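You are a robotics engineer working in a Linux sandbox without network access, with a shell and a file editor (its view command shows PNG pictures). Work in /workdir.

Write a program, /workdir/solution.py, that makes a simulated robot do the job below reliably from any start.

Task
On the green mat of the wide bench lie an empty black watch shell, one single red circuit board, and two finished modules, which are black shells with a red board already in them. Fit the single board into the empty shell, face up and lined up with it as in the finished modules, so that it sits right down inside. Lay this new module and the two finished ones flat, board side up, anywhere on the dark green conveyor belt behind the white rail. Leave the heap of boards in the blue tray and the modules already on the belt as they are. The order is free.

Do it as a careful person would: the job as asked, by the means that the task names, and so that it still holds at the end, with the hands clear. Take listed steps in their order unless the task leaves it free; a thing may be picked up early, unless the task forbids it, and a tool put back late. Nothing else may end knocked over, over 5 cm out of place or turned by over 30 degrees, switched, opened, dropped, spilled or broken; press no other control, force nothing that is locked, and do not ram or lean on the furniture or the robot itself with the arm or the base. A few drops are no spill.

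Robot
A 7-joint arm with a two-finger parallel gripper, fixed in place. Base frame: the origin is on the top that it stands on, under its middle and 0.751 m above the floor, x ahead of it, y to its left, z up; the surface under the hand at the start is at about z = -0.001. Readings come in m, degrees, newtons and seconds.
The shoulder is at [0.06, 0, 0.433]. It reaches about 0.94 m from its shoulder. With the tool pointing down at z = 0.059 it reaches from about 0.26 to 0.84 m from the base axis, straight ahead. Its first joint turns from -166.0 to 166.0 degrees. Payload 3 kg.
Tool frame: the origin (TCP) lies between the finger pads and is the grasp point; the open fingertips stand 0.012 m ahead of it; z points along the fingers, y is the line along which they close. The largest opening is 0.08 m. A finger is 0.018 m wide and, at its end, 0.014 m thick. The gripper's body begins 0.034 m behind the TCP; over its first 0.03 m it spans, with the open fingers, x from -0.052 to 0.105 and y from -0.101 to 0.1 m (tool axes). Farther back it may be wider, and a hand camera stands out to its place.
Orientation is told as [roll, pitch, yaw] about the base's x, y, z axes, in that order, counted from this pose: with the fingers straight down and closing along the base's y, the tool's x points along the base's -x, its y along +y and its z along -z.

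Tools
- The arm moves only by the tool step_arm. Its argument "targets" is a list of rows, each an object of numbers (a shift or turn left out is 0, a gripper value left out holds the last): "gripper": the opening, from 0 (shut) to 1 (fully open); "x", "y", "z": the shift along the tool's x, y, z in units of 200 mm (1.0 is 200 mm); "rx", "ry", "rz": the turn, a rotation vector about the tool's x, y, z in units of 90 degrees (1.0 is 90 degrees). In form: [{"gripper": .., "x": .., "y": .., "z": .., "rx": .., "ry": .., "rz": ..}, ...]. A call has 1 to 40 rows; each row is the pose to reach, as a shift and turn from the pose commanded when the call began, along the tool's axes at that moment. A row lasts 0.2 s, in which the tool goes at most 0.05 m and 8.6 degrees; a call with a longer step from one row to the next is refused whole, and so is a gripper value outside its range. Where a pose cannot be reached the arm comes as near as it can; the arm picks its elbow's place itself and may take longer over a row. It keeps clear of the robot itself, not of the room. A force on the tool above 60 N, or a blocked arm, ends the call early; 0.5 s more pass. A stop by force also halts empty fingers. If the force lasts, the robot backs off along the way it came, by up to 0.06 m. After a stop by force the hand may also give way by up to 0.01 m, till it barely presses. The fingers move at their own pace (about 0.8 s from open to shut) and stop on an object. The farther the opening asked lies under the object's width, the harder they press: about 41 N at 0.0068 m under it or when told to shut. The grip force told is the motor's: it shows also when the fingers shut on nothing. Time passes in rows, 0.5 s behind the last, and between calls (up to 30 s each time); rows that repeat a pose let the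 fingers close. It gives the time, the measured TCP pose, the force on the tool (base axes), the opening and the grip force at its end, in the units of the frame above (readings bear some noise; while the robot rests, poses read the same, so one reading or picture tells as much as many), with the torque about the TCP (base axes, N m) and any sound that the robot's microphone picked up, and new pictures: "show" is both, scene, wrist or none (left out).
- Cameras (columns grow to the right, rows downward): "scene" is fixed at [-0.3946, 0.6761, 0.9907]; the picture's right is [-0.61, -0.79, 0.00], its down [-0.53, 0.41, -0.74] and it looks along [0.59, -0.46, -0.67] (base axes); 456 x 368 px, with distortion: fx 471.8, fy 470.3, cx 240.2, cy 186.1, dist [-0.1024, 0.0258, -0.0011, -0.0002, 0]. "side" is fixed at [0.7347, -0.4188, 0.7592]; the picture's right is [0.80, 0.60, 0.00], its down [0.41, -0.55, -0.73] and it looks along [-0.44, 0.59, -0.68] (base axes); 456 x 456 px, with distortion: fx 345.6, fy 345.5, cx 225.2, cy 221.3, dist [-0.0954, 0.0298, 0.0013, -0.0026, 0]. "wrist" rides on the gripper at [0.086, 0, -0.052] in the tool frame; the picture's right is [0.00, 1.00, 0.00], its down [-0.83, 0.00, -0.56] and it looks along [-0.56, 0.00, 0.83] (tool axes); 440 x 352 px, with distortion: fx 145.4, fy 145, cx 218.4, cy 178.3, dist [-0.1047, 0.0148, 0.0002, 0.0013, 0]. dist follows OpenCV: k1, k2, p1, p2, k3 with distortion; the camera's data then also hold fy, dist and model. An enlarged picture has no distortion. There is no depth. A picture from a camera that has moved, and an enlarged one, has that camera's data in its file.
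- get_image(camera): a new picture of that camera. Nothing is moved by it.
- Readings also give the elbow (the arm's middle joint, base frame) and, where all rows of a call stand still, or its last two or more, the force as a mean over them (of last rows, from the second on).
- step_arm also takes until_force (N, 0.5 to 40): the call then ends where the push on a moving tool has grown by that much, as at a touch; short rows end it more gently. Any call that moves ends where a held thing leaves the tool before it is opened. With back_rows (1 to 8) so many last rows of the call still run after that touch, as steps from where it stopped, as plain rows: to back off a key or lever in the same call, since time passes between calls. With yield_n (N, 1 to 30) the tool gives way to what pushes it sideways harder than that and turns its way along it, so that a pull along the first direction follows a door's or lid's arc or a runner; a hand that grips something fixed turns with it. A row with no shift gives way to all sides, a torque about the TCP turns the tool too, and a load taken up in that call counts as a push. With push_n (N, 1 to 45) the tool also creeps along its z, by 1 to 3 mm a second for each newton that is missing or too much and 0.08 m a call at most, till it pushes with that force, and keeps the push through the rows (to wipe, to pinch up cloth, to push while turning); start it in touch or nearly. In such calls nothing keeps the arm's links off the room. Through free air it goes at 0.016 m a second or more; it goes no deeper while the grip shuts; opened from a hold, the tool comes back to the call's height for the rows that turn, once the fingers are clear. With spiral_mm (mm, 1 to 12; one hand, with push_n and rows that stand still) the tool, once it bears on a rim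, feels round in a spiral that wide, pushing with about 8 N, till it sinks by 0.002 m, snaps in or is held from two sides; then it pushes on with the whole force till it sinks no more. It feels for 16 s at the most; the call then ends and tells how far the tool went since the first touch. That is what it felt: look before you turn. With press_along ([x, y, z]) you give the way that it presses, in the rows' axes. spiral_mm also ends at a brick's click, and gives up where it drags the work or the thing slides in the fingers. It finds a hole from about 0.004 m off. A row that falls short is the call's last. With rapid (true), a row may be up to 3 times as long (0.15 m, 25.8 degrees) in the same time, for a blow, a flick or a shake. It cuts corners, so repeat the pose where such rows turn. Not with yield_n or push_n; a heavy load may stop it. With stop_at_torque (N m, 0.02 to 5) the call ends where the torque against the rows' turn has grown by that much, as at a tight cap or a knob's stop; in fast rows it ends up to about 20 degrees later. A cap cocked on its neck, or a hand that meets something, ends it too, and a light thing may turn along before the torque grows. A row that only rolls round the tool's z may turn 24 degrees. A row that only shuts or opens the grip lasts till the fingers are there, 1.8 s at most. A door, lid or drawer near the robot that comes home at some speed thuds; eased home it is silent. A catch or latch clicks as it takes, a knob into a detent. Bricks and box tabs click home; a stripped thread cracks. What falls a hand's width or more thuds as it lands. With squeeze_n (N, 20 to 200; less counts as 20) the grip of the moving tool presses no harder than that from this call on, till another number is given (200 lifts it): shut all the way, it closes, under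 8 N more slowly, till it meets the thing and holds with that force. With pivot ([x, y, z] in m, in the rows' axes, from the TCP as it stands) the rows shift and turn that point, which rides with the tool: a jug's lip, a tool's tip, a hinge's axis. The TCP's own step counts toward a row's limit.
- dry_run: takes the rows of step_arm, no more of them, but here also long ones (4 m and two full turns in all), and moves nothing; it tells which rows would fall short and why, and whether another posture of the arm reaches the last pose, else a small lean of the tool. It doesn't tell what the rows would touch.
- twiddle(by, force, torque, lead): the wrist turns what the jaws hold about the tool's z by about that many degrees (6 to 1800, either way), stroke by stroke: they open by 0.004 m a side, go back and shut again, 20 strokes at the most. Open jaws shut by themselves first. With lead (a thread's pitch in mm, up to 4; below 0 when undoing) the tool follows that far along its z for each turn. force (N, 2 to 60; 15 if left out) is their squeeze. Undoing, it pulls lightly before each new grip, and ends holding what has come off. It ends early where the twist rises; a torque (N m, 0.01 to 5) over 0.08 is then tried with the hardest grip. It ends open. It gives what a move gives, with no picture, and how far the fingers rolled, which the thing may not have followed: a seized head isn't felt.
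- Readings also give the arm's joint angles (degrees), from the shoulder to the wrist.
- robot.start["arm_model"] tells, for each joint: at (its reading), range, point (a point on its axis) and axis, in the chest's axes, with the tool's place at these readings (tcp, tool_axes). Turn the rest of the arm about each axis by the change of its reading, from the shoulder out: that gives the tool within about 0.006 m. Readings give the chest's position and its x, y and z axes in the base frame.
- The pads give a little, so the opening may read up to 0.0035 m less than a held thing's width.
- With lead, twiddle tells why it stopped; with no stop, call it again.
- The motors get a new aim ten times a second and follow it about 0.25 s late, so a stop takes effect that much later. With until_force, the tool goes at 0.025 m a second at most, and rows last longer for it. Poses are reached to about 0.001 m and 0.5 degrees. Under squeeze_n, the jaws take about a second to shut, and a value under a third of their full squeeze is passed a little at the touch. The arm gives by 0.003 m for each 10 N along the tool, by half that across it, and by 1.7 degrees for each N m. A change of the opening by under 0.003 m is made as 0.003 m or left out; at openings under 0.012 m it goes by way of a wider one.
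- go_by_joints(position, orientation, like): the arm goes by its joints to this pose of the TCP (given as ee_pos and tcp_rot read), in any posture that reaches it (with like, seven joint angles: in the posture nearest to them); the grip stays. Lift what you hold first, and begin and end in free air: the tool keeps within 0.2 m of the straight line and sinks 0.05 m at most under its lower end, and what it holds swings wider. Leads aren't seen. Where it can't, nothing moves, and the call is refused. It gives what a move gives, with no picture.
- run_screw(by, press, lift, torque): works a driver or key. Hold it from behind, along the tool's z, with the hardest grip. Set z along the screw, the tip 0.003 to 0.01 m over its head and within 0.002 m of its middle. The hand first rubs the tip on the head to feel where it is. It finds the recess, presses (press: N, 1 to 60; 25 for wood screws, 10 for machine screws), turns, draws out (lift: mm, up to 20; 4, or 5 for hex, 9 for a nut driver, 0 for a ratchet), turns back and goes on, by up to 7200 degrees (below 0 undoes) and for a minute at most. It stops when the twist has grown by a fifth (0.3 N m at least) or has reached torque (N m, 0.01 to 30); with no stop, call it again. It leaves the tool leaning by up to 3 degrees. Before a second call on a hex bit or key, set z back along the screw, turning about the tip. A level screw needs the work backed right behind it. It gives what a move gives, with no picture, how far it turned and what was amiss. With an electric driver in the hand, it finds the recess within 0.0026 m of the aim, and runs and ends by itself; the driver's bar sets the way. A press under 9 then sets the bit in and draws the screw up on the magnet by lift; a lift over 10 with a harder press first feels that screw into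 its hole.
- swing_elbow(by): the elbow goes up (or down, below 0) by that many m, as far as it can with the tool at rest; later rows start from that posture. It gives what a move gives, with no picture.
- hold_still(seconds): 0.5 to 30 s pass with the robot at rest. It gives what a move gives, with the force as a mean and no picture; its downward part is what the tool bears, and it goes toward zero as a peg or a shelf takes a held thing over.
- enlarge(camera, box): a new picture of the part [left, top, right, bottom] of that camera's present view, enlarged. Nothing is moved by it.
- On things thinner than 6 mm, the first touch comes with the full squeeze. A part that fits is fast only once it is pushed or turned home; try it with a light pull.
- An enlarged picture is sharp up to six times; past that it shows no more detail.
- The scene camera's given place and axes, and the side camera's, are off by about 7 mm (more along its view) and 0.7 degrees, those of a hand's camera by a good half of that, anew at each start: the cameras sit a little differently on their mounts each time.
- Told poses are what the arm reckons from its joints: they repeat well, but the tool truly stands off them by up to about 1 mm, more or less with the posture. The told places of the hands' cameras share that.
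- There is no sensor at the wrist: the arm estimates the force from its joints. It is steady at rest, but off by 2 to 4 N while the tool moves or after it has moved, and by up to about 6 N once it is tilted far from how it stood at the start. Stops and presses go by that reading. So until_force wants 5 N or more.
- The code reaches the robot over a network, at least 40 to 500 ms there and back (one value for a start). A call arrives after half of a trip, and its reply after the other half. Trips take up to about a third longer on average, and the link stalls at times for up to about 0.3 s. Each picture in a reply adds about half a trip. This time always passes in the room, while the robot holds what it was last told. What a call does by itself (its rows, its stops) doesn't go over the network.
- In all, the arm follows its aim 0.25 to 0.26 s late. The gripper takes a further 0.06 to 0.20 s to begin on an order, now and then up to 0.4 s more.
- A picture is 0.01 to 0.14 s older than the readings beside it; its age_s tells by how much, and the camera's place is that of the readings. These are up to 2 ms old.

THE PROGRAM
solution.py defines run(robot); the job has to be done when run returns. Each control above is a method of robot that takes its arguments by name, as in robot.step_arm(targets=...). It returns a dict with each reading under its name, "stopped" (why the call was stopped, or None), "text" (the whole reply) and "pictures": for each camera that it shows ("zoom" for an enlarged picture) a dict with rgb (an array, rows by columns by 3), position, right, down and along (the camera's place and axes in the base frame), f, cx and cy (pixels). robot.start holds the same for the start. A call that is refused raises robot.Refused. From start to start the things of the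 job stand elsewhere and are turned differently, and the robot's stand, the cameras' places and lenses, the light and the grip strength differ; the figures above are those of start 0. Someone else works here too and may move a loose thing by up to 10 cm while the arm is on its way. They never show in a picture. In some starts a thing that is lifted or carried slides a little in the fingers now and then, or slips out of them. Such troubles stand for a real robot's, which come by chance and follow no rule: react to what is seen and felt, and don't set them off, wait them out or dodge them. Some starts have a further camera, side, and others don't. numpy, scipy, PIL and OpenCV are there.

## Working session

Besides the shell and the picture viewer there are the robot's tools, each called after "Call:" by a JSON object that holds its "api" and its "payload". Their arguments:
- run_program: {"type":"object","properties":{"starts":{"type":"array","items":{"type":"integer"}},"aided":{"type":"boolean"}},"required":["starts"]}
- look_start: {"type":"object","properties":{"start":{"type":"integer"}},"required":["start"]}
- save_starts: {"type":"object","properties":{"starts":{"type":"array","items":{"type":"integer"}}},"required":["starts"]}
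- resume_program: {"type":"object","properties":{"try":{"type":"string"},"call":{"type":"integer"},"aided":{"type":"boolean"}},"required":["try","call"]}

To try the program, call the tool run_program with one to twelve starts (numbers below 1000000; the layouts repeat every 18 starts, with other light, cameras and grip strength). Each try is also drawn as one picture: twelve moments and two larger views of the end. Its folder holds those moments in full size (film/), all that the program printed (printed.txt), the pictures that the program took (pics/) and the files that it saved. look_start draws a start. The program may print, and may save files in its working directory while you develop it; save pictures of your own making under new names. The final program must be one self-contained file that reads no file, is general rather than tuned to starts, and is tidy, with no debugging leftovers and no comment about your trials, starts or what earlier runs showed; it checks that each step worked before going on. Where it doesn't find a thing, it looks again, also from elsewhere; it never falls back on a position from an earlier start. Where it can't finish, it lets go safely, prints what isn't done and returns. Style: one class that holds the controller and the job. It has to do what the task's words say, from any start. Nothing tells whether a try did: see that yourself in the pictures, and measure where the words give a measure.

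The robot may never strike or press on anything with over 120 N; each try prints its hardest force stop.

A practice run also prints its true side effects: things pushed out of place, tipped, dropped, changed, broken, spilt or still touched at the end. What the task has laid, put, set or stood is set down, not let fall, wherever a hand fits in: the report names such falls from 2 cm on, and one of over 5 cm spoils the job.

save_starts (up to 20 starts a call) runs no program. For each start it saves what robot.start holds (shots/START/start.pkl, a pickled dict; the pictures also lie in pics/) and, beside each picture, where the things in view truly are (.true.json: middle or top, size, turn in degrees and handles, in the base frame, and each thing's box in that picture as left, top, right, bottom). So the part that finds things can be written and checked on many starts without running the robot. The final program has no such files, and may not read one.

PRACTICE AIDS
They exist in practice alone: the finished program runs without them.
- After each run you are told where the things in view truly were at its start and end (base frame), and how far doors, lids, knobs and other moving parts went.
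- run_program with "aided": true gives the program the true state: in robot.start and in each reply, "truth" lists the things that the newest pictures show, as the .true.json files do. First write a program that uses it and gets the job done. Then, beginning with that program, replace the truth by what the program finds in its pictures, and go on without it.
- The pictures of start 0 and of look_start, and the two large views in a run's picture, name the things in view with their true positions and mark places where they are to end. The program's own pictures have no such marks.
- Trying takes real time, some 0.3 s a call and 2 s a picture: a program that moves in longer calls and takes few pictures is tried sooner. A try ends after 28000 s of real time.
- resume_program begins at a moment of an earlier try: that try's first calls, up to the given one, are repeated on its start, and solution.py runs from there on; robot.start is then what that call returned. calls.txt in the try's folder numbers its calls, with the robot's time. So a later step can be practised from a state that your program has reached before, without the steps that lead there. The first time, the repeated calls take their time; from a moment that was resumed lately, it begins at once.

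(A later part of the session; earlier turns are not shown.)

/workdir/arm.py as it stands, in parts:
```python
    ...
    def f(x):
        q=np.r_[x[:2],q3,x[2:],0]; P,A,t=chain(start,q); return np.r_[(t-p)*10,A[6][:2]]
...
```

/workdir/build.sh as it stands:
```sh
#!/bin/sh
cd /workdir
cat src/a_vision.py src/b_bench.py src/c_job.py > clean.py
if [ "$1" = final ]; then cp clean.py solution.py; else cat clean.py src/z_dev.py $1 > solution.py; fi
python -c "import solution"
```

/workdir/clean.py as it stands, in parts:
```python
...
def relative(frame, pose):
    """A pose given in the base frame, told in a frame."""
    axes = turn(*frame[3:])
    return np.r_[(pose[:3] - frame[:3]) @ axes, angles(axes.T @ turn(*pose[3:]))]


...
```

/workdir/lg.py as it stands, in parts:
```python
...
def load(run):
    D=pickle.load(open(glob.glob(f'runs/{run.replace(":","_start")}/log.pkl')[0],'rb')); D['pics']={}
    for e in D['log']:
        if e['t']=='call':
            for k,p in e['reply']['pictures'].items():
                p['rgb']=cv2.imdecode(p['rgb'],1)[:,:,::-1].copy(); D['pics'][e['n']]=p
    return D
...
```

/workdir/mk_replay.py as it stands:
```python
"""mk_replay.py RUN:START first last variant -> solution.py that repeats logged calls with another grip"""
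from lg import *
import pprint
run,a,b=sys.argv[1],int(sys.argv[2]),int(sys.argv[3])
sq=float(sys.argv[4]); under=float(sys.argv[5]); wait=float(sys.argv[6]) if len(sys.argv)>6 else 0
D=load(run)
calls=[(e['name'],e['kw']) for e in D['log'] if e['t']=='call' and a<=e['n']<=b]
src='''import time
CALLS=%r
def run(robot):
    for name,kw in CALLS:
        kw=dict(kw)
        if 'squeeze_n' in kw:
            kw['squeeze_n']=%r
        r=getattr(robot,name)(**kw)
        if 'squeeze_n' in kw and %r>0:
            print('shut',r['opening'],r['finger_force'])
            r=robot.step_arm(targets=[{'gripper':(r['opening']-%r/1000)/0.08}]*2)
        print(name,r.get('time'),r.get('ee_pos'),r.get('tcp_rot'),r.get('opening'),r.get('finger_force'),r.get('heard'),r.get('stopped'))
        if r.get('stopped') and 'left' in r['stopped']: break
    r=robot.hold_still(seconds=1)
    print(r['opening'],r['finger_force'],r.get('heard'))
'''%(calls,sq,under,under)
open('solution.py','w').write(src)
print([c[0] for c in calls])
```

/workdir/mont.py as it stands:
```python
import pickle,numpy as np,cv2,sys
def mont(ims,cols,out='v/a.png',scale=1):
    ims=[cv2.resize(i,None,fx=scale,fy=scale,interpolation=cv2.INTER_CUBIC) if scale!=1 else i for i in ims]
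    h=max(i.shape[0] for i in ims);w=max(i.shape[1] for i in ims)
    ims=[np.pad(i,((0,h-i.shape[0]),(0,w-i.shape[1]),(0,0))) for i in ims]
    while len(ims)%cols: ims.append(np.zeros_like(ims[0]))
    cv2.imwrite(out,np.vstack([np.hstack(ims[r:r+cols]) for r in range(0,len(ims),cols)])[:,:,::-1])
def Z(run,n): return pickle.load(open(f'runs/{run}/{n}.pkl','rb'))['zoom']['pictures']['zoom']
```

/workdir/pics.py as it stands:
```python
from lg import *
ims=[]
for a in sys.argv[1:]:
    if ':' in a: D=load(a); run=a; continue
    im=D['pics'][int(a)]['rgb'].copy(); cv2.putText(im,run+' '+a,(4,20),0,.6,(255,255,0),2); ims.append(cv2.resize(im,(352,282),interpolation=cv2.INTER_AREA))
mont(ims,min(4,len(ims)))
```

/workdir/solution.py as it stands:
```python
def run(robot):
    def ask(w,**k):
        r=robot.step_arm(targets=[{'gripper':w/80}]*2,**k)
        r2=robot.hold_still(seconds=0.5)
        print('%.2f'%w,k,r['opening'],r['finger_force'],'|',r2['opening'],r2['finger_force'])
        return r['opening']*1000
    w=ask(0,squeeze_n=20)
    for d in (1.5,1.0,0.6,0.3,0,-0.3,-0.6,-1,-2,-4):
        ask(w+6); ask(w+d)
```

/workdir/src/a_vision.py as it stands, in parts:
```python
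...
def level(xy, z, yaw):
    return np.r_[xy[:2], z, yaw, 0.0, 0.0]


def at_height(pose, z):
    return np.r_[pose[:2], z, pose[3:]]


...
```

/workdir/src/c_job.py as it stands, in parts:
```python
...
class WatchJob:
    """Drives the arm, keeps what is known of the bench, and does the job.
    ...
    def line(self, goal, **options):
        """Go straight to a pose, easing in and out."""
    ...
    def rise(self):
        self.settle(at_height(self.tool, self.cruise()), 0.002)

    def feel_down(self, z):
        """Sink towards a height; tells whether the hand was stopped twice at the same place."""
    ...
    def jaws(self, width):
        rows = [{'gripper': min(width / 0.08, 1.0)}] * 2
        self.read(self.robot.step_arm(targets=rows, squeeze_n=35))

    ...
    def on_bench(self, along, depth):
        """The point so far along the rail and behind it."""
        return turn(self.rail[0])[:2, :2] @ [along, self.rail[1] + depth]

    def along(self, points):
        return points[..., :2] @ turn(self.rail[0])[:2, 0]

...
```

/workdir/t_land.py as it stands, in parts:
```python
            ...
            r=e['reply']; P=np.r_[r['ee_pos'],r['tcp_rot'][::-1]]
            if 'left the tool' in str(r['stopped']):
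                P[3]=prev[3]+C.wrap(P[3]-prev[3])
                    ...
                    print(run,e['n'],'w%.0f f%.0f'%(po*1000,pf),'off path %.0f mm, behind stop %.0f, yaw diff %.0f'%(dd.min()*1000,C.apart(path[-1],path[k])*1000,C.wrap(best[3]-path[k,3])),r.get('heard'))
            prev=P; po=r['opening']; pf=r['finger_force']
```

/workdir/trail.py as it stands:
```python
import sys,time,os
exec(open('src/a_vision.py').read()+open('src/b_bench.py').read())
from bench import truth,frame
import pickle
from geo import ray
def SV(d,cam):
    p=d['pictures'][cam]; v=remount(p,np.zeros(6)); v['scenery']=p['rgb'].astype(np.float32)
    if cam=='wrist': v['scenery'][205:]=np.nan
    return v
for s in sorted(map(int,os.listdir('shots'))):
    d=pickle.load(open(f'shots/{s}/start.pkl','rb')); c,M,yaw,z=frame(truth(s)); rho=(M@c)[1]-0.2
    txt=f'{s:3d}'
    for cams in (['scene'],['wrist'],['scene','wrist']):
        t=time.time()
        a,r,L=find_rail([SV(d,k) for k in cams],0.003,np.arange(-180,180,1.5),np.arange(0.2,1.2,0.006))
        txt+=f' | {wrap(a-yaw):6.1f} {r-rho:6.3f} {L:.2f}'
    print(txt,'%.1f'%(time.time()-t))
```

```bash
cd /workdir && python - <<'E'
from lg import *
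import glob,os
for d in sorted(glob.glob('runs/*')):
    n=os.path.basename(d)
    if not os.path.exists(d+'/log.pkl') or n[:3]<'009': continue
    L=pickle.load(open(d+'/log.pkl','rb'))['log']
    for e in L:
        if e['t']=='call' and 'ee_pos' in e['reply']:
            r=e['reply']
            if 'pop' in str(r.get('heard')):
                print(n,e['n'],r['text'][:900].replace('\n',' | ')); print()
            elif 'left the tool' in str(r['stopped']):
                print(n,e['n'],r['opening'],r['finger_force'],r['stopped'][:18],len(e['kw']['targets']))
E
```

```text
009_start0 96 0.02 0.2 stopped in row 8:  8
009_start1 78 0.0 22.3 stopped in row 3:  3
009_start1 104 0.0 22.4 stopped in row 3:  3
009_start2 43 0.0 2.4 stopped in row 5:  7
009_start3 41 0.0 30.3 stopped in row 6:  20
009_start3 180 0.0199 0.0 stopped in row 3:  3
009_start3 202 0.022 0.0 stopped in row 3:  3
010_start11 142 0.0 16.8 stopped in row 11: 15
010_start11 165 time: 237.6 | ee_pos: [0.6168, -0.2142, 0.0321] | tcp_rot: [-0.1, 0.2, -41.7] | wrist_force: [-0.1, -0.3, -1.5] | moment: [0.01, -0.04, 0.11] | opening: 0.0365 | finger_force: 0.0 | joint angles: [-12.3, 51.2, -7.5, 108.3, 15.8, 21.7, 10.0] | elbow: [0.3479, -0.074, 0.5681] | joints allow a turn about the tool's z of: [130.0, -270.0] | chest position: [-0.0001, 0.0002, 0.4331] | chest axes: [[1.0, 0.0, 0.0], [0.0, 1.0, 0.0], [0.0, 0.0, 1.0]] | heard: pop | stops so far: 1, the hardest at 133 N | stopped in row 6: the force on the tool passed its limit at 133 N (the readings are from after the stop); the commanded pose is now the measured one

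010_start15 45 0.0 22.9 stopped in row 3:  20
010_start15 160 0.0 24.9 stopped in row 10: 15
010_start7 125 0.0181 0.0 stopped in row 2:  5
013_start11 43 0.0 18.4 stopped in row 8:  20
013_start11 130 0.0 13.5 stopped in row 12: 20
014_start11 46 0.0 17.7 stopped in row 13: 20
014_start23 131 0.0259 0.0 stopped in row 3:  3
014_start24 104 0.0054 0.2 stopped in row 11: 18
014_start24 187 0.015 0.1 stopped in row 3:  9
014_start4 107 0.0009 0.0 stopped in row 6:  9
014_start4 141 0.0 26.6 stopped in row 3:  9
014_start4 233 0.0 24.9 stopped in row 4:  9
016_start11 130 0.0 16.1 stopped in row 13: 13
016_start25 50 0.0 7.1 stopped in row 6:  18
021_start32 127 0.0 27.2 stopped in row 4:  14
021_start32 186 0.0 27.0 stopped in row 12: 20
021_start49 105 0.0086 0.1 stopped in row 13: 14
021_start50 53 0.0 40.3 stopped in row 17: 20
023_start35 221 time: 368.5 | ee_pos: [0.7184, 0.1796, 0.0419] | tcp_rot: [0.2, 0.2, -3.8] | wrist_force: [0.5, -0.4, 0.7] | moment: [0.02, 0.07, 0.12] | opening: 0.0 | finger_force: 16.4 | joint angles: [41.8, 66.5, -31.4, 84.4, 45.6, 42.4, -5.1] | elbow: [0.3259, 0.1801, 0.4939] | joints allow a turn about the tool's z of: [130.0, -250.0] | chest position: [-0.0001, 0.0, 0.4331] | chest axes: [[1.0, 0.0, 0.0], [0.0, 1.0, 0.0], [0.0, 0.0, 1.0]] | heard: pop | stopped in row 14: the held thing left the tool; the commanded pose is now the measured one

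023_start59 105 0.0 8.2 stopped in row 13: 16
023_start59 164 0.0162 0.1 stopped in row 14: 14
023_start59 192 0.0144 0.0 stopped in row 9:  14
023_start59 225 0.0097 0.0 stopped in row 14: 20
023_start62 125 time: 178.8 | ee_pos: [0.3698, 0.2998, 0.0417] | tcp_rot: [0.1, 0.2, 63.4] | wrist_force: [0.2, -0.4, -0.3] | moment: [-0.33, -0.19, -0.28] | opening: 0.0061 | finger_force: 0.0 | joint angles: [25.0, 39.6, 9.0, 136.9, -54.8, 7.0, 23.2] | elbow: [0.2941, 0.1231, 0.625] | joints allow a turn about the tool's z of: [190.0, -240.0] | chest position: [0.0001, -0.0001, 0.4328] | chest axes: [[1.0, 0.0, 0.0], [0.0, 1.0, 0.0], [0.0, 0.0, 1.0]] | heard: pop | stopped in row 9: the held thing left the tool; the commanded pose is now the measured one

023_start70 171 0.0 28.9 stopped in row 9:  14
```

```bash
cd /workdir && cat arm.py | head -60; grep -n -i "rail" bench.py geo.py trail.py | head -20; python lg.py 010:11 160 168 | cut -c1-240
```

```text
import pickle,numpy as np
from scipy.spatial.transform import Rotation as Rot
from bench import truth,frame
def chain(start,q):
    m=start['arm_model']; J=[dict(at=a,point=p,axis=x) for a,p,x in zip(m['at'],m['point'],m['axis'])]
    R=np.eye(3); t=np.zeros(3); P=[];A=[]
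    for j,a in zip(J,q):
        p=R@np.array(j['point'])+t; ax=R@np.array(j['axis']); ax/=np.linalg.norm(ax)
        P.append(p+start['chest position']);A.append(ax)
        Q=Rot.from_rotvec(ax*np.radians(a-j['at'])).as_matrix()
        R=Q@R; t=Q@(t-p)+p
    return np.array(P),np.array(A),R@np.array(m['tcp'])+t+start['chest position']
def closest(p,a,q,b):
    s=np.linalg.lstsq(np.c_[a,-b],q-p,rcond=None)[0]; return p+s[0]*a
def spheres(start,q):
    P,A,tcp=chain(start,q)
    W=closest(P[4],A[4],P[5],A[5]); up=A[4]*np.sign(A[4]@(P[3]-W))
    P0,A0,_=chain(start,[0,0,0,150,0,25,0]); left=A[5]*np.sign(A0[5][1])
    S=[]
    for s in np.linspace(.21,.31,4): S.append((W+s*up,.06,'fore'))
    for s in np.linspace(.03,.2,8): S.append((W+s*up+left*(.095-.15*s),.035,'plate'))
    for s in np.linspace(-.01,.08,4): S.append((W+left*s,.052,'j6'))
    F=closest(P[6],A[6],P[5],A[5]); tz=(F-tcp)/np.linalg.norm(F-tcp)
    for s in np.linspace(-.08,.04,5): S.append((F+s*tz,.046,'j7'))
    E=closest(P[3],A[3],P[2],A[2]); Sh=closest(P[1],A[1],P[0],A[0])
    for s in (-.055,0,.055): S.append((E+s*A[3],.06,'elbow'))
    ua=A[2]*np.sign(A[2]@(E-Sh))
    for s in np.linspace(.07,.24,5): S.append((Sh+s*ua,.06,'upper'))
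    return S
BOX={'shelf':([-2,-.21,.37],[2,.3,.405]),'press':([.26,-.62,0],[.33,-.51,.25]),'lever':([.315,-.57,.2],[.34,-.535,.36]),'post':([.28,-.21,0],[.31,-.18,.4])}
def clearance(start,q,fr):
    c,M,yaw,z=fr; out={}
    for p,r,n in spheres(start,q):
        b=np.r_[M@(p[:2]-c),p[2]-z-.004]
        for k,(lo,hi) in BOX.items():
            d=np.linalg.norm(b-np.clip(b,lo,hi))-r
            if d<out.get(k,(9,))[0]: out[k]=(round(float(d),3),n)
    return out
def ik(start,p,yaw,q3=0):
    from scipy.optimize import least_squares
    def f(x):
        q=np.r_[x[:2],q3,x[2:],0]; P,A,t=chain(start,q); return np.r_[(t-p)*10,A[6][:2]]
    x=least_squares(f,[np.degrees(np.arctan2(p[1],p[0])),50,110,0,20]).x
    return np.r_[x[:2],q3,x[2:],0]
if __name__=='__main__':
    st=pickle.load(open('shots/0/start.pkl','rb')); fr=frame(truth(0))
    for n,q in [('belt free',[15.4,58.7,22.2,98.2,-38.5,31.2,0]),('blocked',[26.5,36.1,0.1,120.1,18.2,47.3,0]),('blocked',[25.9,48.8,4.5,104.0,15.5,58.1,0]),('blocked',[29.3,41.0,4.8,116.0,8.7,41.9,0]),('free',[26.1,51.5,4.4,102.2,15.5,57.3,0]),('free',[36.3,32.6,1.5,131.8,-3.4,15.8,0])]: print(n,clearance(st,q,fr)['shelf'])
    for s in (0,2,6)+tuple(s for s in range(18) if (frame(truth(s))[1]@frame(truth(s))[0])[0]>.3)[:1]:
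        st=pickle.load(open(f'shots/{s}/start.pkl','rb')); fr=c,M,yaw,z=frame(truth(s)); print(s,-M@c)
        for u,v in ((-.1,-.115),(0,-.115),(.12,-.115),(-.1,-.135),(-.1,-.16),(-.1,-.2),(.1,-.624)):
            p=np.r_[c+M.T@[u,v],z+.004+.04]
            print(u,v,'r %.2f'%np.hypot(*p[:2]),[min(clearance(st,ik(st,p,0,q3),fr).items(),key=lambda k:k[1]) for q3 in (-25,0,25)],ik(st,p,0).round())
trail.py:15:        a,r,L=find_rail([SV(d,k) for k in cams],0.003,np.arange(-180,180,1.5),np.arange(0.2,1.2,0.006))
160 t231 step take/jaws  [484.6 -41.1 7.7|5.4 0.0 0.0] o31.9 F [ 0  1 -1] q357 [  0   2 -12]   
161 t232 step take/rise  [484.6 -41.6 34.5|5.4 0.0 0.0] o31.9 F [ 0  0 -2] q357 [  0   2 -12]   
   162 board_at  -> [494.3 -40.4 27.5|-174.5 0.4 0.2] 
   162 belt_place  -> [696.9 -286.6 21.5|-221.7 0.0 0.0] 
163 t234 step deliver/travel  [500.1 -39.7 33.8|5.4 0.0 0.0] o31.9 F [-1  1  0] q357 [  0   2 -12]   
164 t236 step deliver/travel  [548.0 -156.0 34.7|-41.7 0.1 0.1] o31.9 F [ 0  1 -1] q357 [-5 18 10]   
165 t238 step deliver/travel  [616.8 -214.2 32.1|-41.7 0.2 -0.1] o36.5 F [ 0  0 -2] q357 [-8 16 10]  stopped in row 6: the force on the tool passed its limit at 133 N (the read 
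   165 deliver  -> raised a move was stopped 
   165 work  -> raised a move was stopped 
166 t239 step let_go/travel  [546.8 -155.9 34.1|-41.8 0.1 0.0] o33.8 F [1 0 0] q357 [-5 18 10]   
167 t242 step let_go/travel  [499.8 -40.3 34.1|5.7 -0.1 0.1] o33.8 F [-1  1 -1] q357 [  0   1 -12]   
168 t243 go_b travel/pose_elbow  [499.6 -40.2 34.0|5.5 -0.1 0.2] o33.8 F [0 0 0] q357 [  0  13 -22]   
```

View /workdir/start0/pics/000_side.png

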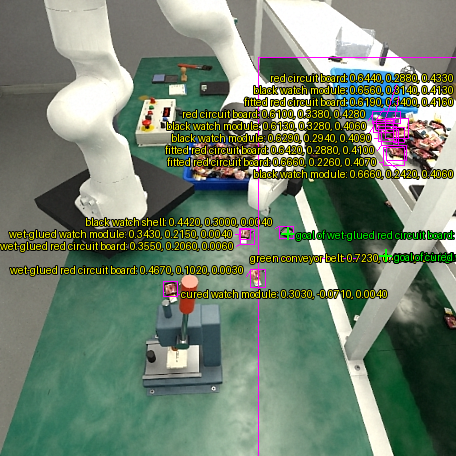

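```bash
cd /workdir && python lg.py 010:11 168 182 | cut -c1-200; python - <<'E'
from lg import *
D=load('023:62')
print([e['state'] for e in D['log'] if e['t']=='fn'][-1])
D=load('010:11')
for e in D['log']:
    if e['t']=='call' and e['n'] in (164,165,166,167):
        print(e['n'],e['reply']['finger_force'],[(t['name'][:22],t.get('middle'),t.get('turn')) for t in e['reply'].get('truth',[]) if 'heap' not in t['name']][:8])
print([k for k in D['pics'] if 160<k<200])
E
cat > extra.py <<'E'


def run(robot):
    robot.start['arm_model'] = {'point': [[0.06, 0, 0]]}
    job = WatchJob(robot)
    job.mat = -0.009
    job.rise()
    job.line(level(job.tool, 0.05, 44))
    job.jaws(0)
    job.rail = RAIL
    for depth in (-0.05, -0.012, 0.012, 0.05):
        job.line(level(job.on_bench(job.along(np.array([0.52, 0.467])), depth), 0.05, 44))
        job.feel_down(-0.02)
        print(depth, job.tool[2] - TIPS)
        job.line(at_height(job.tool, 0.05))
E
```

```text
168 t243 go_b travel/pose_elbow  [499.6 -40.2 34.0|5.5 -0.1 0.2] o33.8 F [0 0 0] q357 [  0  13 -22]   
169 t244 step let_go/travel  [484.9 -40.9 34.2|5.6 -0.1 0.2] o33.8 F [ 0  0 -1] q357 [  1  13 -22]   
170 t248 step let_go/feel_down {'until_force': 8} [485.0 -41.5 8.0|5.6 -0.1 0.1] o33.6 F [-1  0  0] q357 [  1  13 -22]  stopped in row 16: the force on the tool changed by as much as was asked; t 
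171 t249 step release/jaws  [485.0 -41.5 8.0|5.6 -0.1 0.1] o43.7 F [-1  0  0] q357 [  1  13 -22]   
172 t250 step release/rise  [484.6 -41.7 34.3|5.6 -0.1 0.2] o43.7 F [ 0  0 -2] q357 [  1  13 -22]   
173 t251 step overhead/travel  [499.9 -40.0 34.0|5.6 0.3 -0.5] o43.7 F [ 0  2 -1] q357 [ -1  13 -21]   
174 t252 step overhead/travel  [555.9 32.6 34.0|5.5 0.1 0.2] o43.7 F [-1 -1 -1] q357 [ -3  14 -13]   
175 t255 step survey/overhead  [554.1 32.2 401.1|3.9 -0.4 0.1] o43.7 F [ 0  1 -1] q357 [-12  -2   1]   
176 t256 step survey/overhead  [570.9 19.7 399.8|2.1 0.2 0.0] o43.7 F [-1  1  0] q357 [-13  -1   1]   
178 t260 step survey/overhead  [571.4 20.1 399.5|-77.8 -0.1 -0.1] o43.7 F [0 0 1] q357 [-10  -1  81]   
180 t264 step survey/overhead  [570.4 19.8 399.8|66.5 -0.2 -0.4] o43.7 F [0 1 0] q357 [-13  -1 -63]   
181 t266 step survey/overhead  [571.6 20.2 400.3|92.2 -0.1 0.5] o43.7 F [ 0  0 -1] q357 [-14  -1 -89]   
{'mount': array([-0.00060278,  0.00038157, -0.00726282, -0.00196175, -0.00207211,
        0.00418661]), 'scale': np.float64(1.0052172218564706), 'mat': np.float64(-0.0091), 'rail': (np.float64(-46.5), np.float64(0.6110000000000005)), 'held': None, 'tool': array([3.681e-01, 2.218e-01, 2.930e-02, 3.610e+01, 1.000e-01, 0.000e+00]), 'shell': array([4.39125397e-01, 3.13997807e-01, 1.84999948e-04, 2.37371359e+02,
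       0.00000000e+00, 0.00000000e+00]), 'gains': {'wrist': array([1.       , 1.       , 0.8894009], dtype=float32), 'zoom': array([0.9459459 , 1.        , 0.92715234], dtype=float32)}}
164 23.1 [('wet-glued red circuit ', None, None), ('work shell', None, None), ('black watch shell', None, None), ('green conveyor belt', None, None), ('wet-glued watch module', None, None), ('cured watch module', None, None), ('bonded red circuit boa', None, None), ('fitted red circuit boa', None, None)]
165 0.0 [('wet-glued red circuit ', None, None), ('work shell', None, None), ('black watch shell', None, None), ('green conveyor belt', None, None), ('wet-glued watch module', None, None), ('cured watch module', None, None), ('wet-glued red circuit ', None, None), ('fitted red circuit boa', None, None)]
166 0.2 [('wet-glued red circuit ', None, None), ('work shell', None, None), ('black watch shell', None, None), ('green conveyor belt', None, None), ('wet-glued watch module', None, None), ('cured watch module', None, None), ('fitted red circuit boa', None, None), ('wet-glued red circuit ', None, None)]
167 0.0 [('wet-glued red circuit ', None, None), ('work shell', None, None), ('black watch shell', None, None), ('green conveyor belt', None, None), ('wet-glued watch module', None, None), ('cured watch module', None, None), ('slide table of the pre', None, None), ('wet-glued red circuit ', None, None)]
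[162, 177, 179, 182, 184, 186]
```

```bash
cd /workdir && sed -i 's/RAIL$/(-46.5, 0.611)/' extra.py && ./build.sh extra.py && python pics.py 010:11 162 177 179 182 184 186; python - <<'E'
from lg import *
D=load('010:11')
for e in D['log']:
    if e['t']=='call' and e['n'] in (161,163,164,165,166,167):
        print(e['n'],e['reply']['ee_pos'],[{k:v for k,v in t.items() if k not in('box',)} for t in e['reply'].get('truth',[]) if 'wet-glued' in t['name'] or 'cured' in t['name']][1:4])
E
```

```text
161 [0.4846, -0.0416, 0.0345] [{'name': 'wet-glued watch module', 'centre': [0.747, -0.23, -0.004], 'size': [0.039, 0.033, 0.009], 'yaw': 138.0, 'tilt': 0, 'foot_top_z': [-0.008, 0.001]}, {'name': 'cured watch module', 'centre': [0.494, -0.04, 0.027], 'size': [0.039, 0.033, 0.009], 'yaw': -175.0, 'tilt': 0, 'foot_top_z': [0.022, 0.031]}, {'name': 'wet-glued red circuit board', 'centre': [0.732, -0.227, -0.002], 'size': [0.058, 0.041, 0.01], 'yaw': 138.0, 'tilt': 0, 'foot_top_z': [-0.007, 0.003]}]
163 [0.5001, -0.0397, 0.0338] [{'name': 'wet-glued watch module', 'centre': [0.747, -0.23, -0.004], 'size': [0.039, 0.033, 0.009], 'yaw': 138.0, 'tilt': 0, 'foot_top_z': [-0.008, 0.001]}, {'name': 'cured watch module', 'centre': [0.51, -0.039, 0.026], 'size': [0.039, 0.033, 0.009], 'yaw': -175.0, 'tilt': 0, 'foot_top_z': [0.021, 0.03]}, {'name': 'wet-glued red circuit board', 'centre': [0.732, -0.227, -0.002], 'size': [0.058, 0.041, 0.01], 'yaw': 138.0, 'tilt': 0, 'foot_top_z': [-0.007, 0.003]}]
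164 [0.548, -0.156, 0.0347] [{'name': 'wet-glued watch module', 'centre': [0.747, -0.23, -0.004], 'size': [0.039, 0.033, 0.009], 'yaw': 138.0, 'tilt': 0, 'foot_top_z': [-0.008, 0.001]}, {'name': 'cured watch module', 'centre': [0.555, -0.162, 0.027], 'size': [0.039, 0.033, 0.009], 'yaw': 138.0, 'tilt': 0, 'foot_top_z': [0.022, 0.032]}, {'name': 'wet-glued red circuit board', 'centre': [0.732, -0.227, -0.002], 'size': [0.058, 0.041, 0.01], 'yaw': 138.0, 'tilt': 0, 'foot_top_z': [-0.007, 0.003]}]
165 [0.6168, -0.2142, 0.0321] [{'name': 'wet-glued watch module', 'centre': [0.747, -0.23, -0.004], 'size': [0.039, 0.033, 0.009], 'yaw': 138.0, 'tilt': 0, 'foot_top_z': [-0.008, 0.001]}, {'name': 'cured watch module', 'centre': [1.024, -0.459, 0.003], 'size': [0.039, 0.033, 0.009], 'yaw': -18.0, 'tilt': 174, 'foot_top_z': [-0.004, 0.009]}, {'name': 'wet-glued red circuit board', 'centre': [0.732, -0.227, -0.002], 'size': [0.058, 0.041, 0.01], 'yaw': 138.0, 'tilt': 0, 'foot_top_z': [-0.007, 0.003]}]
166 [0.5468, -0.1559, 0.0341] [{'name': 'wet-glued watch module', 'centre': [0.747, -0.23, -0.004], 'size': [0.039, 0.033, 0.009], 'yaw': 138.0, 'tilt': 0, 'foot_top_z': [-0.008, 0.001]}, {'name': 'cured watch module', 'centre': [1.024, -0.459, 0.001], 'size': [0.039, 0.033, 0.009], 'yaw': -18.0, 'tilt': 176, 'foot_top_z': [-0.004, 0.007]}, {'name': 'wet-glued red circuit board', 'centre': [0.732, -0.227, -0.002], 'size': [0.058, 0.041, 0.01], 'yaw': 138.0, 'tilt': 0, 'foot_top_z': [-0.007, 0.003]}]
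167 [0.4998, -0.0403, 0.0341] [{'name': 'wet-glued watch module', 'centre': [0.747, -0.23, -0.004], 'size': [0.039, 0.033, 0.009], 'yaw': 138.0, 'tilt': 0, 'foot_top_z': [-0.008, 0.001]}, {'name': 'cured watch module', 'centre': [1.024, -0.459, 0.001], 'size': [0.039, 0.033, 0.009], 'yaw': -18.0, 'tilt': 176, 'foot_top_z': [-0.004, 0.007]}, {'name': 'wet-glued red circuit board', 'centre': [0.732, -0.227, -0.002], 'size': [0.058, 0.041, 0.01], 'yaw': 138.0, 'tilt': 0, 'foot_top_z': [-0.007, 0.003]}]
```

Call:
{"api": "resume_program", "payload": {"try": "023_start62", "call": 121, "aided": true}}

```text
start 62: the program ran to its end; ended at 217 s after 19 calls; force stops 0; side effects: none; picture: runs/026_start62/film.png
truly, at the start (base frame, m): wet-glued red circuit board middle [0.453, 0.146, -0.005], turned -46.0 degrees; work shell top [0.439, 0.315, -0.005], turned -123.0 degrees; black watch shell middle [0.439, 0.315, -0.004], turned -123.0 degrees; green conveyor belt middle [0.69, 0.459, -0.048], turned -46.0 degrees; wet-glued watch module middle [0.322, 0.25, -0.004], turned -60.0 degrees; cured watch module middle [0.3, -0.038, -0.004], turned -34.0 degrees; heaped red circuit board middle [0.157, 0.478, 0.072], turned 177.0 degrees; heaped red circuit board middle [0.199, 0.471, 0.083], turned 85.0 degrees; heaped red circuit board middle [0.138, 0.448, 0.073], turned -71.0 degrees; heaped red circuit board middle [0.137, 0.459, 0.07], turned -25.0 degrees; heaped red circuit board middle [0.232, 0.5, 0.071], turned -84.0 degrees; heaped red circuit board middle [0.171, 0.475, 0.061], turned 173.0 degrees; heaped red circuit board middle [0.221, 0.486, 0.067], turned 63.0 degrees; heaped red circuit board middle [0.167, 0.481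, 0.061], turned -166.0 degrees; heaped red circuit board middle [0.182, 0.521, 0.061], turned 64.0 degrees; heaped red circuit board middle [0.106, 0.478, 0.063], turned 169.0 degrees
truly, at the end (base frame, m): wet-glued red circuit board middle [0.566, 0.399, -0.006], turned -137.0 degrees; work shell top [0.57, 0.413, -0.009], turned -137.0 degrees; black watch shell middle [0.57, 0.413, -0.008], turned -137.0 degrees; green conveyor belt middle [0.69, 0.459, -0.048], turned -46.0 degrees; wet-glued watch module middle [0.322, 0.25, -0.004], turned -60.0 degrees; cured watch module middle [0.3, -0.038, -0.004], turned -34.0 degrees; heaped red circuit board middle [0.278, 0.504, 0.06], turned -7.0 degrees; heaped red circuit board middle [0.264, 0.501, 0.044], turned -40.0 degrees; heaped red circuit board middle [0.26, 0.543, 0.065], turned -147.0 degrees; heaped red circuit board middle [0.251, 0.503, 0.062], turned -103.0 degrees; heaped red circuit board middle [0.24, 0.498, 0.041], turned -160.0 degrees; beige plastic shim middle [0.332, 0.639, -0.013], turned 142.0 degrees; heaped red circuit board middle [0.246, 0.545, 0.069], turned -115.0 degrees; wet-glued red circuit board middle [0.335, 0.242, -0.002], turned -60.0 degrees; heaped red circuit board middle [0.251, 0.547, 0.071], turned 46.0 degrees; heaped red circuit board middle [0.254, 0.559, 0.072], turned 104.0 degrees
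-0.05 -0.009
-0.012 -0.0089
0.012 -0.0091
0.05 -0.0129
```

```bash
cd /workdir && cat t_slide.py; python t_slide.py 009 010 014 016 021 023 | cut -c1-160 | head -70
```

```text
from lg import *
import os
from clean import wrap
for d in sorted(sum((glob.glob(f'runs/{r}_*') for r in sys.argv[1:]),[])):
    run=os.path.basename(d).replace('_start',':'); D=pickle.load(open(d+'/log.pkl','rb')); prev=None; n=0; s=''; takes=0; F=[]
    for e in D['log']:
        n=e.get('n',n)
        if e['t']=='fn' and e['name']=='check_hold' and e['state']['held'] is not None:
            h=e['state']['held']
            if 'take' in e['ctx']: takes+=1
            elif prev is not None:
                dd=np.r_[h[:3]-prev[:3],wrap(h[3:]-prev[3:])]
                if np.linalg.norm(dd[:3])>.0009 or np.abs(dd[3:]).max()>2.5: s+=f' #{n} slide{fm(dd)}'
            prev=h
        if e['t']=='call' and 'ee_pos' in e['reply']:
            r=e['reply']
            if 'left' in str(r['stopped']): s+=f' #{n} SLIP({"mod" if o>.02 else "brd"},{e["ctx"][-1]})'
            o=r['opening']
            if r['finger_force']>5 and o>.01: F.append(r['finger_force'])
    print(run,takes,'F%.0f'%np.median(F or [0]),s)
009:0 5 F32  #96 SLIP(mod,travel) #174 slide[-0.1 0.1 -2.4|0.2 -1.9 -0.0]
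009:1 5 F29  #78 SLIP(mod,rise) #104 SLIP(mod,travel) #168 slide[-0.0 -0.2 -1.9|0.6 -1.8 -0.3]
009:12 5 F31  #42 slide[0.5 -0.5 0.6|-0.3 -0.5 -1.6]
009:2 5 F35  #43 SLIP(brd,travel) #86 slide[-0.2 0.3 3.3|0.1 4.5 -0.4] #180 slide[0.3 0.2 -1.1|0.0 -0.3 -0.1] #219 slide[-0.1 0.1 -3.3|-0.1 -2.8 -0.3]
009:3 5 F36  #41 SLIP(brd,travel) #180 SLIP(mod,rise) #202 SLIP(mod,rise)
009:5 7 F30  #97 slide[-0.5 -0.1 0.8|-0.0 -0.5 -0.5] #101 slide[0.5 0.1 -1.0|0.0 0.2 0.0] #427 slide[0.1 -0.3 0.9|0.1 0.2 -0.4]
010:10 4 F25  #60 slide[0.8 0.0 0.6|0.1 1.1 0.7]
010:11 5 F23  #50 slide[0.4 0.1 -2.7|-0.6 -3.6 0.4] #96 slide[-0.6 -0.1 -1.6|0.1 -1.5 0.1] #142 SLIP(mod,travel)
010:13 4 F32  #46 slide[-1.4 0.3 0.4|-0.1 0.6 0.1] #51 slide[1.2 -0.3 -0.5|0.2 -0.6 0.2] #117 slide[-0.7 -0.1 0.6|-0.1 -0.3 -0.4] #143 slide[-0.9 0.1 -3.4|-0.2 
010:14 4 F32  #55 slide[0.7 0.1 -0.6|0.2 -0.6 0.6]
010:15 6 F32  #45 SLIP(brd,travel) #72 slide[0.9 0.1 0.4|-0.1 -0.5 0.5] #83 slide[0.3 0.7 0.7|-0.5 0.9 0.4] #160 SLIP(mod,travel) #186 slide[-0.9 0.4 0.9|-0.1 -
010:16 4 F33 
010:17 4 F35 
010:4 2 F34 
010:6 4 F28  #96 slide[-0.8 0.4 1.5|-0.3 -2.0 -0.9] #116 slide[-1.7 0.3 1.5|-0.5 -0.1 0.4]
010:7 5 F31  #43 slide[0.5 0.5 -1.2|-0.3 -2.4 1.3] #104 slide[-0.9 -0.1 -0.4|0.2 -0.0 -0.1] #125 SLIP(mod,travel)
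010:8 4 F21  #117 slide[-0.7 -0.4 0.8|0.0 -0.4 0.3]
010:9 0 F0 
014:11 2 F23  #46 SLIP(brd,travel)
014:17 3 F33  #50 slide[-0.7 -0.0 0.7|-0.3 0.2 -1.0]
014:20 4 F34 
014:21 4 F32  #136 slide[-1.3 -0.4 0.6|-0.2 0.2 0.4] #167 slide[0.5 -0.3 -1.6|-0.1 -1.5 -0.1]
014:23 4 F32  #59 slide[0.2 -0.1 -2.5|-0.2 -3.7 1.0] #131 SLIP(mod,rise) #161 slide[-0.2 0.5 -0.8|-0.1 -0.5 -0.2]
014:24 6 F31  #104 SLIP(mod,travel) #187 SLIP(mod,travel) #224 slide[-1.0 0.0 0.1|-0.0 -0.2 -0.2] #249 slide[1.1 0.4 0.8|-0.1 0.2 0.0]
014:4 7 F34  #107 SLIP(mod,travel) #141 SLIP(mod,travel) #233 SLIP(mod,travel)
014:9 4 F33 
016:11 5 F23  #106 slide[-1.2 -0.2 -0.0|-0.1 0.0 -0.1] #130 SLIP(mod,travel) #163 slide[-1.7 -0.1 -2.9|-0.4 -3.8 0.2] #191 slide[-0.9 0.3 0.7|0.3 -0.4 -0.4]
016:17 5 F33  #52 slide[-0.5 0.5 0.7|-0.2 0.2 -1.1]
016:25 5 F31  #50 SLIP(brd,travel)
016:26 2 F26 
021:26 4 F26 
021:32 6 F35  #54 slide[0.0 -0.7 -2.0|-0.6 -3.1 -0.2] #127 SLIP(mod,travel) #186 SLIP(mod,travel) #219 slide[-0.6 -0.3 0.9|0.1 0.1 0.1]
021:40 4 F20 
021:43 4 F32 
021:49 5 F28  #66 slide[0.3 0.3 1.4|0.1 2.3 1.1] #105 SLIP(mod,travel) #163 slide[-0.3 0.0 -3.3|0.0 -0.4 0.6]
021:50 5 F36  #53 SLIP(brd,travel) #146 slide[-0.6 0.4 0.6|-0.3 0.1 -0.2]
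023:30 4 F28  #54 slide[0.4 0.9 -0.8|-1.3 -2.4 1.6] #161 slide[0.0 -0.2 -3.4|-0.1 -2.5 0.2]
023:35 5 F33  #53 slide[-0.1 0.0 -2.5|-0.4 -3.1 -0.3] #221 SLIP(mod,travel)
023:58 4 F28 
023:59 8 F33  #55 slide[0.1 0.2 -2.6|-0.5 -3.5 0.7] #65 slide[0.1 0.3 0.9|0.1 1.4 0.8] #105 SLIP(mod,travel) #141 slide[-0.7 0.6 0.8|-0.0 0.5 0.1] #164 SLIP(mod
023:62 4 F31  #125 SLIP(mod,travel)
023:69 4 F34 
023:70 5 F37  #69 slide[0.9 0.0 0.3|0.3 0.7 0.2] #115 slide[-0.6 0.6 -3.1|-0.2 -2.1 0.2] #171 SLIP(mod,travel)
023:74 4 F32  #179 slide[-0.8 -0.3 -3.8|-0.0 -2.7 -0.0]
```

```bash
cd /workdir && cat > t_grip.py <<'E'
from lg import *
import glob,os
import clean as C
for d in sorted(glob.glob('runs/*')):
    n=os.path.basename(d); run=n[:3]+':'+n.split('start')[1]
    if n[:3] not in sys.argv[1:] or not os.path.exists(d+'/log.pkl'): continue
    L=pickle.load(open(d+'/log.pkl','rb'))['log']
    s=''; last=None; t0=0
    for e in L:
        if e['t']=='call' and 'ee_pos' in e['reply']:
            r=e['reply']; P=np.r_[r['ee_pos'],r['tcp_rot'][::-1]]
            if r['finger_force']>10 and .028<r['opening']<.036:
                m=[t for t in r.get('truth',[]) if t['name'] in('black watch shell','wet-glued watch module','cured watch module') and np.linalg.norm(np.array(t['centre'])-P[:3])<.025]
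                if not m: continue
                q=C.relative(np.r_[m[0]['centre'],m[0]['yaw'],0,0],P)*1000
                if last is None: t0=r['time']; s+=' | x%.0f z%.1f'%(q[0],q[2]); last=q
                elif abs(q[2]-last[2])>1.3: s+=' >%.1f(t%.0f,%d°)'%(q[2],r['time']-t0,m[0]['tilt']); last=q
            elif last is not None:
                if r['stopped'] and ('left' in r['stopped'] or 'limit' in r['stopped']): s+=' OUT(t%.0f)%s'%(r['time']-t0,r.get('heard') or '')
                else: s+=' ok(t%.0f)'%(r['time']-t0)
                last=None
    print(run,s)
E
python t_grip.py 009 010 014 016 021 023
```

```text
009:0  | x11 z7.8 OUT(t5) | x11 z8.6 ok(t10) | x9 z8.7 ok(t13) | x10 z7.9 >10.8(t9,2°) ok(t16)
009:1  | x10 z8.0 OUT(t1) | x10 z7.8 OUT(t4) | x9 z8.5 ok(t13) | x10 z7.8 >9.5(t8,2°) >11.6(t13,3°) ok(t15) | x10 z9.1 ok(t16)
009:12  | x10 z8.9 ok(t17) | x10 z8.3 ok(t15) | x10 z8.8 ok(t16)
009:2  | x9 z7.8 ok(t15) | x10 z7.8 ok(t13) | x9 z8.2 >10.5(t8,2°) ok(t17)
009:3  | x9 z7.4 ok(t16) | x10 z7.8 ok(t16) | x9 z7.8 OUT(t2) | x9 z7.5 OUT(t2) | x9 z7.4 ok(t22)
009:5  | x11 z9.4 ok(t16) | x9 z8.5 ok(t13) | x8 z8.2 ok(t18)
010:10  | x9 z7.7 ok(t14) | x10 z7.6 ok(t13) | x10 z8.7 ok(t16)
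010:11  | x11 z8.7 >10.3(t10,2°) ok(t16) | x8 z8.9 ok(t15) | x9 z7.9 OUT(t8) | x9 z7.7 OUT(t6)pop
010:13  | x10 z6.8 ok(t14) | x10 z6.6 ok(t15) | x11 z7.3 >10.5(t11,3°) ok(t20)
010:14  | x8 z8.5 ok(t16) | x9 z9.0 ok(t13) | x9 z8.2 ok(t14)
010:15  | x9 z9.7 ok(t14) | x9 z9.5 ok(t13) | x9 z7.9 OUT(t8) | x8 z9.1 ok(t14)
010:16  | x9 z8.4 ok(t16) | x9 z8.2 ok(t13) | x10 z7.7 ok(t15)
010:17  | x9 z8.3 ok(t14) | x9 z7.1 ok(t16)
010:4  | x9 z11.7 ok(t18) | x10 z11.4 ok(t15)
010:6  | x11 z9.3 ok(t15) | x9 z8.6 ok(t13) | x9 z8.5 ok(t14)
010:7  | x10 z7.6 ok(t12) | x9 z7.4 ok(t13) | x9 z7.8 OUT(t4) | x9 z7.5 ok(t15)
010:8  | x9 z7.5 ok(t14) | x10 z8.2 ok(t14) | x10 z7.4 ok(t15)
010:9 
014:11 
014:17  | x9 z7.7 ok(t16) | x10 z7.5 ok(t17)
014:20  | x9 z8.4 ok(t15) | x10 z8.1 ok(t15) | x9 z8.0 ok(t15)
014:21  | x10 z7.2 ok(t18) | x10 z8.0 ok(t16) | x10 z8.2 >9.6(t17,0°) ok(t23)
014:23  | x10 z9.0 ok(t16) | x9 z8.2 OUT(t1) | x9 z8.8 ok(t13) | x9 z8.7 ok(t16)
014:24  | x9 z7.7 OUT(t6) | x10 z7.5 ok(t14) | x9 z8.4 ok(t1) | x9 z7.8 OUT(t6) | x9 z8.2 ok(t18) | x10 z8.6 ok(t13)
014:4  | x10 z8.3 OUT(t7) | x10 z7.6 OUT(t6) | x9 z9.6 ok(t1) | x9 z9.2 ok(t17) | x10 z8.6 OUT(t8) | x9 z8.9 ok(t12) | x10 z9.1 ok(t15)
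014:9  | x9 z10.3 ok(t14) | x9 z10.2 ok(t13) | x9 z10.3 ok(t15)
016:11  | x10 z7.9 ok(t19) | x9 z8.7 OUT(t5) | x9 z8.7 >12.8(t3,3°) ok(t14) | x9 z8.7 ok(t21)
016:17  | x11 z7.8 ok(t18) | x10 z7.2 ok(t17) | x8 z9.9 ok(t12) | x9 z7.7 ok(t18)
016:25  | x10 z8.8 ok(t17) | x9 z8.0 ok(t17) | x10 z8.2 ok(t26)
016:26  | x9 z8.1 ok(t19) | x10 z7.3 ok(t18)
021:26  | x9 z7.4 ok(t17) | x9 z7.1 ok(t16) | x10 z7.3 ok(t18)
021:32  | x10 z8.5 ok(t20) | x9 z8.5 OUT(t3) | x9 z9.6 ok(t16) | x9 z8.9 OUT(t8) | x9 z8.8 ok(t18)
021:40  | x8 z7.9 ok(t18) | x11 z8.9 ok(t17) | x9 z8.8 ok(t21)
021:43  | x9 z7.0 ok(t18) | x9 z7.1 ok(t18) | x10 z7.3 >11.3(t12,3°) ok(t23)
021:49  | x8 z7.9 OUT(t8) | x10 z7.7 ok(t10) | x10 z8.2 >11.7(t5,0°) ok(t16) | x10 z7.8 >13.1(t11,3°) ok(t21)
021:50  | x10 z8.8 ok(t19) | x10 z8.3 ok(t16) | x9 z8.8 ok(t20)
023:30  | x11 z8.1 ok(t19) | x8 z8.4 ok(t21) | x10 z9.0 >12.0(t11,2°) ok(t23)
023:35  | x10 z8.7 >13.1(t2,1°) ok(t19) | x9 z7.5 ok(t18) | x8 z9.9 ok(t2) | x7 z9.8 ok(t13) | x9 z7.6 OUT(t12)pop
023:58  | x10 z9.4 ok(t16) | x9 z9.4 ok(t15) | x10 z8.4 ok(t19)
023:59  | x10 z8.8 >10.9(t2,2°) OUT(t7) | x11 z8.1 ok(t17) | x9 z8.5 OUT(t6) | x8 z8.3 OUT(t6) | x9 z9.3 OUT(t9) | x9 z8.8 ok(t16) | x8 z8.6 >10.5(t15,1°) ok(t18)
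023:62  | x9 z7.5 ok(t16) | x9 z8.3 OUT(t4)pop | x10 z8.5 >9.9(t15,1°) ok(t21)
023:69  | x8 z8.5 ok(t15) | x9 z8.3 ok(t16) | x9 z8.2 ok(t26)
023:70  | x9 z8.3 >10.3(t10,2°) ok(t21) | x9 z8.4 ok(t18) | x10 z8.5 >12.3(t2,0°) OUT(t11) | x10 z8.3 >13.2(t2,1°) ok(t18)
023:74  | x8 z8.0 ok(t18) | x9 z9.0 ok(t16) | x9 z8.9 >12.8(t13,3°) ok(t20)
```

```bash
cd /workdir && python mk_replay.py 023:62 125 125 35 0
```

```text
['step_arm']
```

Call:
{"api": "resume_program", "payload": {"try": "023_start62", "call": 124}}

```text
start 62: the program ran to its end; ended at 181 s after 2 calls; force stops 0; side effects: bench module is still touched; picture: runs/027_start62/film.png
truly, at the start (base frame, m): wet-glued red circuit board middle [0.453, 0.146, -0.005], turned -46.0 degrees; work shell top [0.439, 0.315, -0.005], turned -123.0 degrees; black watch shell middle [0.439, 0.315, -0.004], turned -123.0 degrees; green conveyor belt middle [0.69, 0.459, -0.048], turned -46.0 degrees; wet-glued watch module middle [0.322, 0.25, -0.004], turned -60.0 degrees; cured watch module middle [0.3, -0.038, -0.004], turned -34.0 degrees; heaped red circuit board middle [0.157, 0.478, 0.072], turned 177.0 degrees; heaped red circuit board middle [0.199, 0.471, 0.083], turned 85.0 degrees; heaped red circuit board middle [0.138, 0.448, 0.073], turned -71.0 degrees; heaped red circuit board middle [0.137, 0.459, 0.07], turned -25.0 degrees; heaped red circuit board middle [0.232, 0.5, 0.071], turned -84.0 degrees; heaped red circuit board middle [0.171, 0.475, 0.061], turned 173.0 degrees; heaped red circuit board middle [0.221, 0.486, 0.067], turned 63.0 degrees; heaped red circuit board middle [0.167, 0.481, 0.061], turned -166.0 degrees; heaped red circuit board middle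 [0.182, 0.521, 0.061], turned 64.0 degrees; heaped red circuit board middle [0.106, 0.478, 0.063], turned 169.0 degrees
truly, at the end (base frame, m): wet-glued red circuit board middle [0.566, 0.399, -0.006], turned -137.0 degrees; work shell top [0.57, 0.413, -0.009], turned -137.0 degrees; black watch shell middle [0.57, 0.413, -0.008], turned -137.0 degrees; green conveyor belt middle [0.69, 0.459, -0.048], turned -46.0 degrees; wet-glued watch module middle [0.391, 0.327, 0.032], turned -137.0 degrees; cured watch module middle [0.3, -0.038, -0.004], turned -34.0 degrees; wet-glued red circuit board middle [0.386, 0.313, 0.035], turned -137.0 degrees; heaped red circuit board middle [0.278, 0.504, 0.06], turned -7.0 degrees; heaped red circuit board middle [0.206, 0.45, 0.062], turned -103.0 degrees; heaped red circuit board middle [0.264, 0.501, 0.044], turned -40.0 degrees; heaped red circuit board middle [0.24, 0.498, 0.041], turned -160.0 degrees; heaped red circuit board middle [0.201, 0.451, 0.045], turned 165.0 degrees; heaped red circuit board middle [0.218, 0.483, 0.053], turned 40.0 degrees; heaped red circuit board middle [0.178, 0.436, 0.058], turned 52.0 degrees; heaped red circuit board middle [0.173, 0.423, 0.065], turned 57.0 degrees; heaped red circuit board middle [0.199, 0.471, 0.083], turned 85.0 degrees
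step_arm 179.0 [0.3844, 0.3206, 0.0413] [-0.1, 0.1, 44.1] 0.032 30.9 None None
0.032 31.0 None
```

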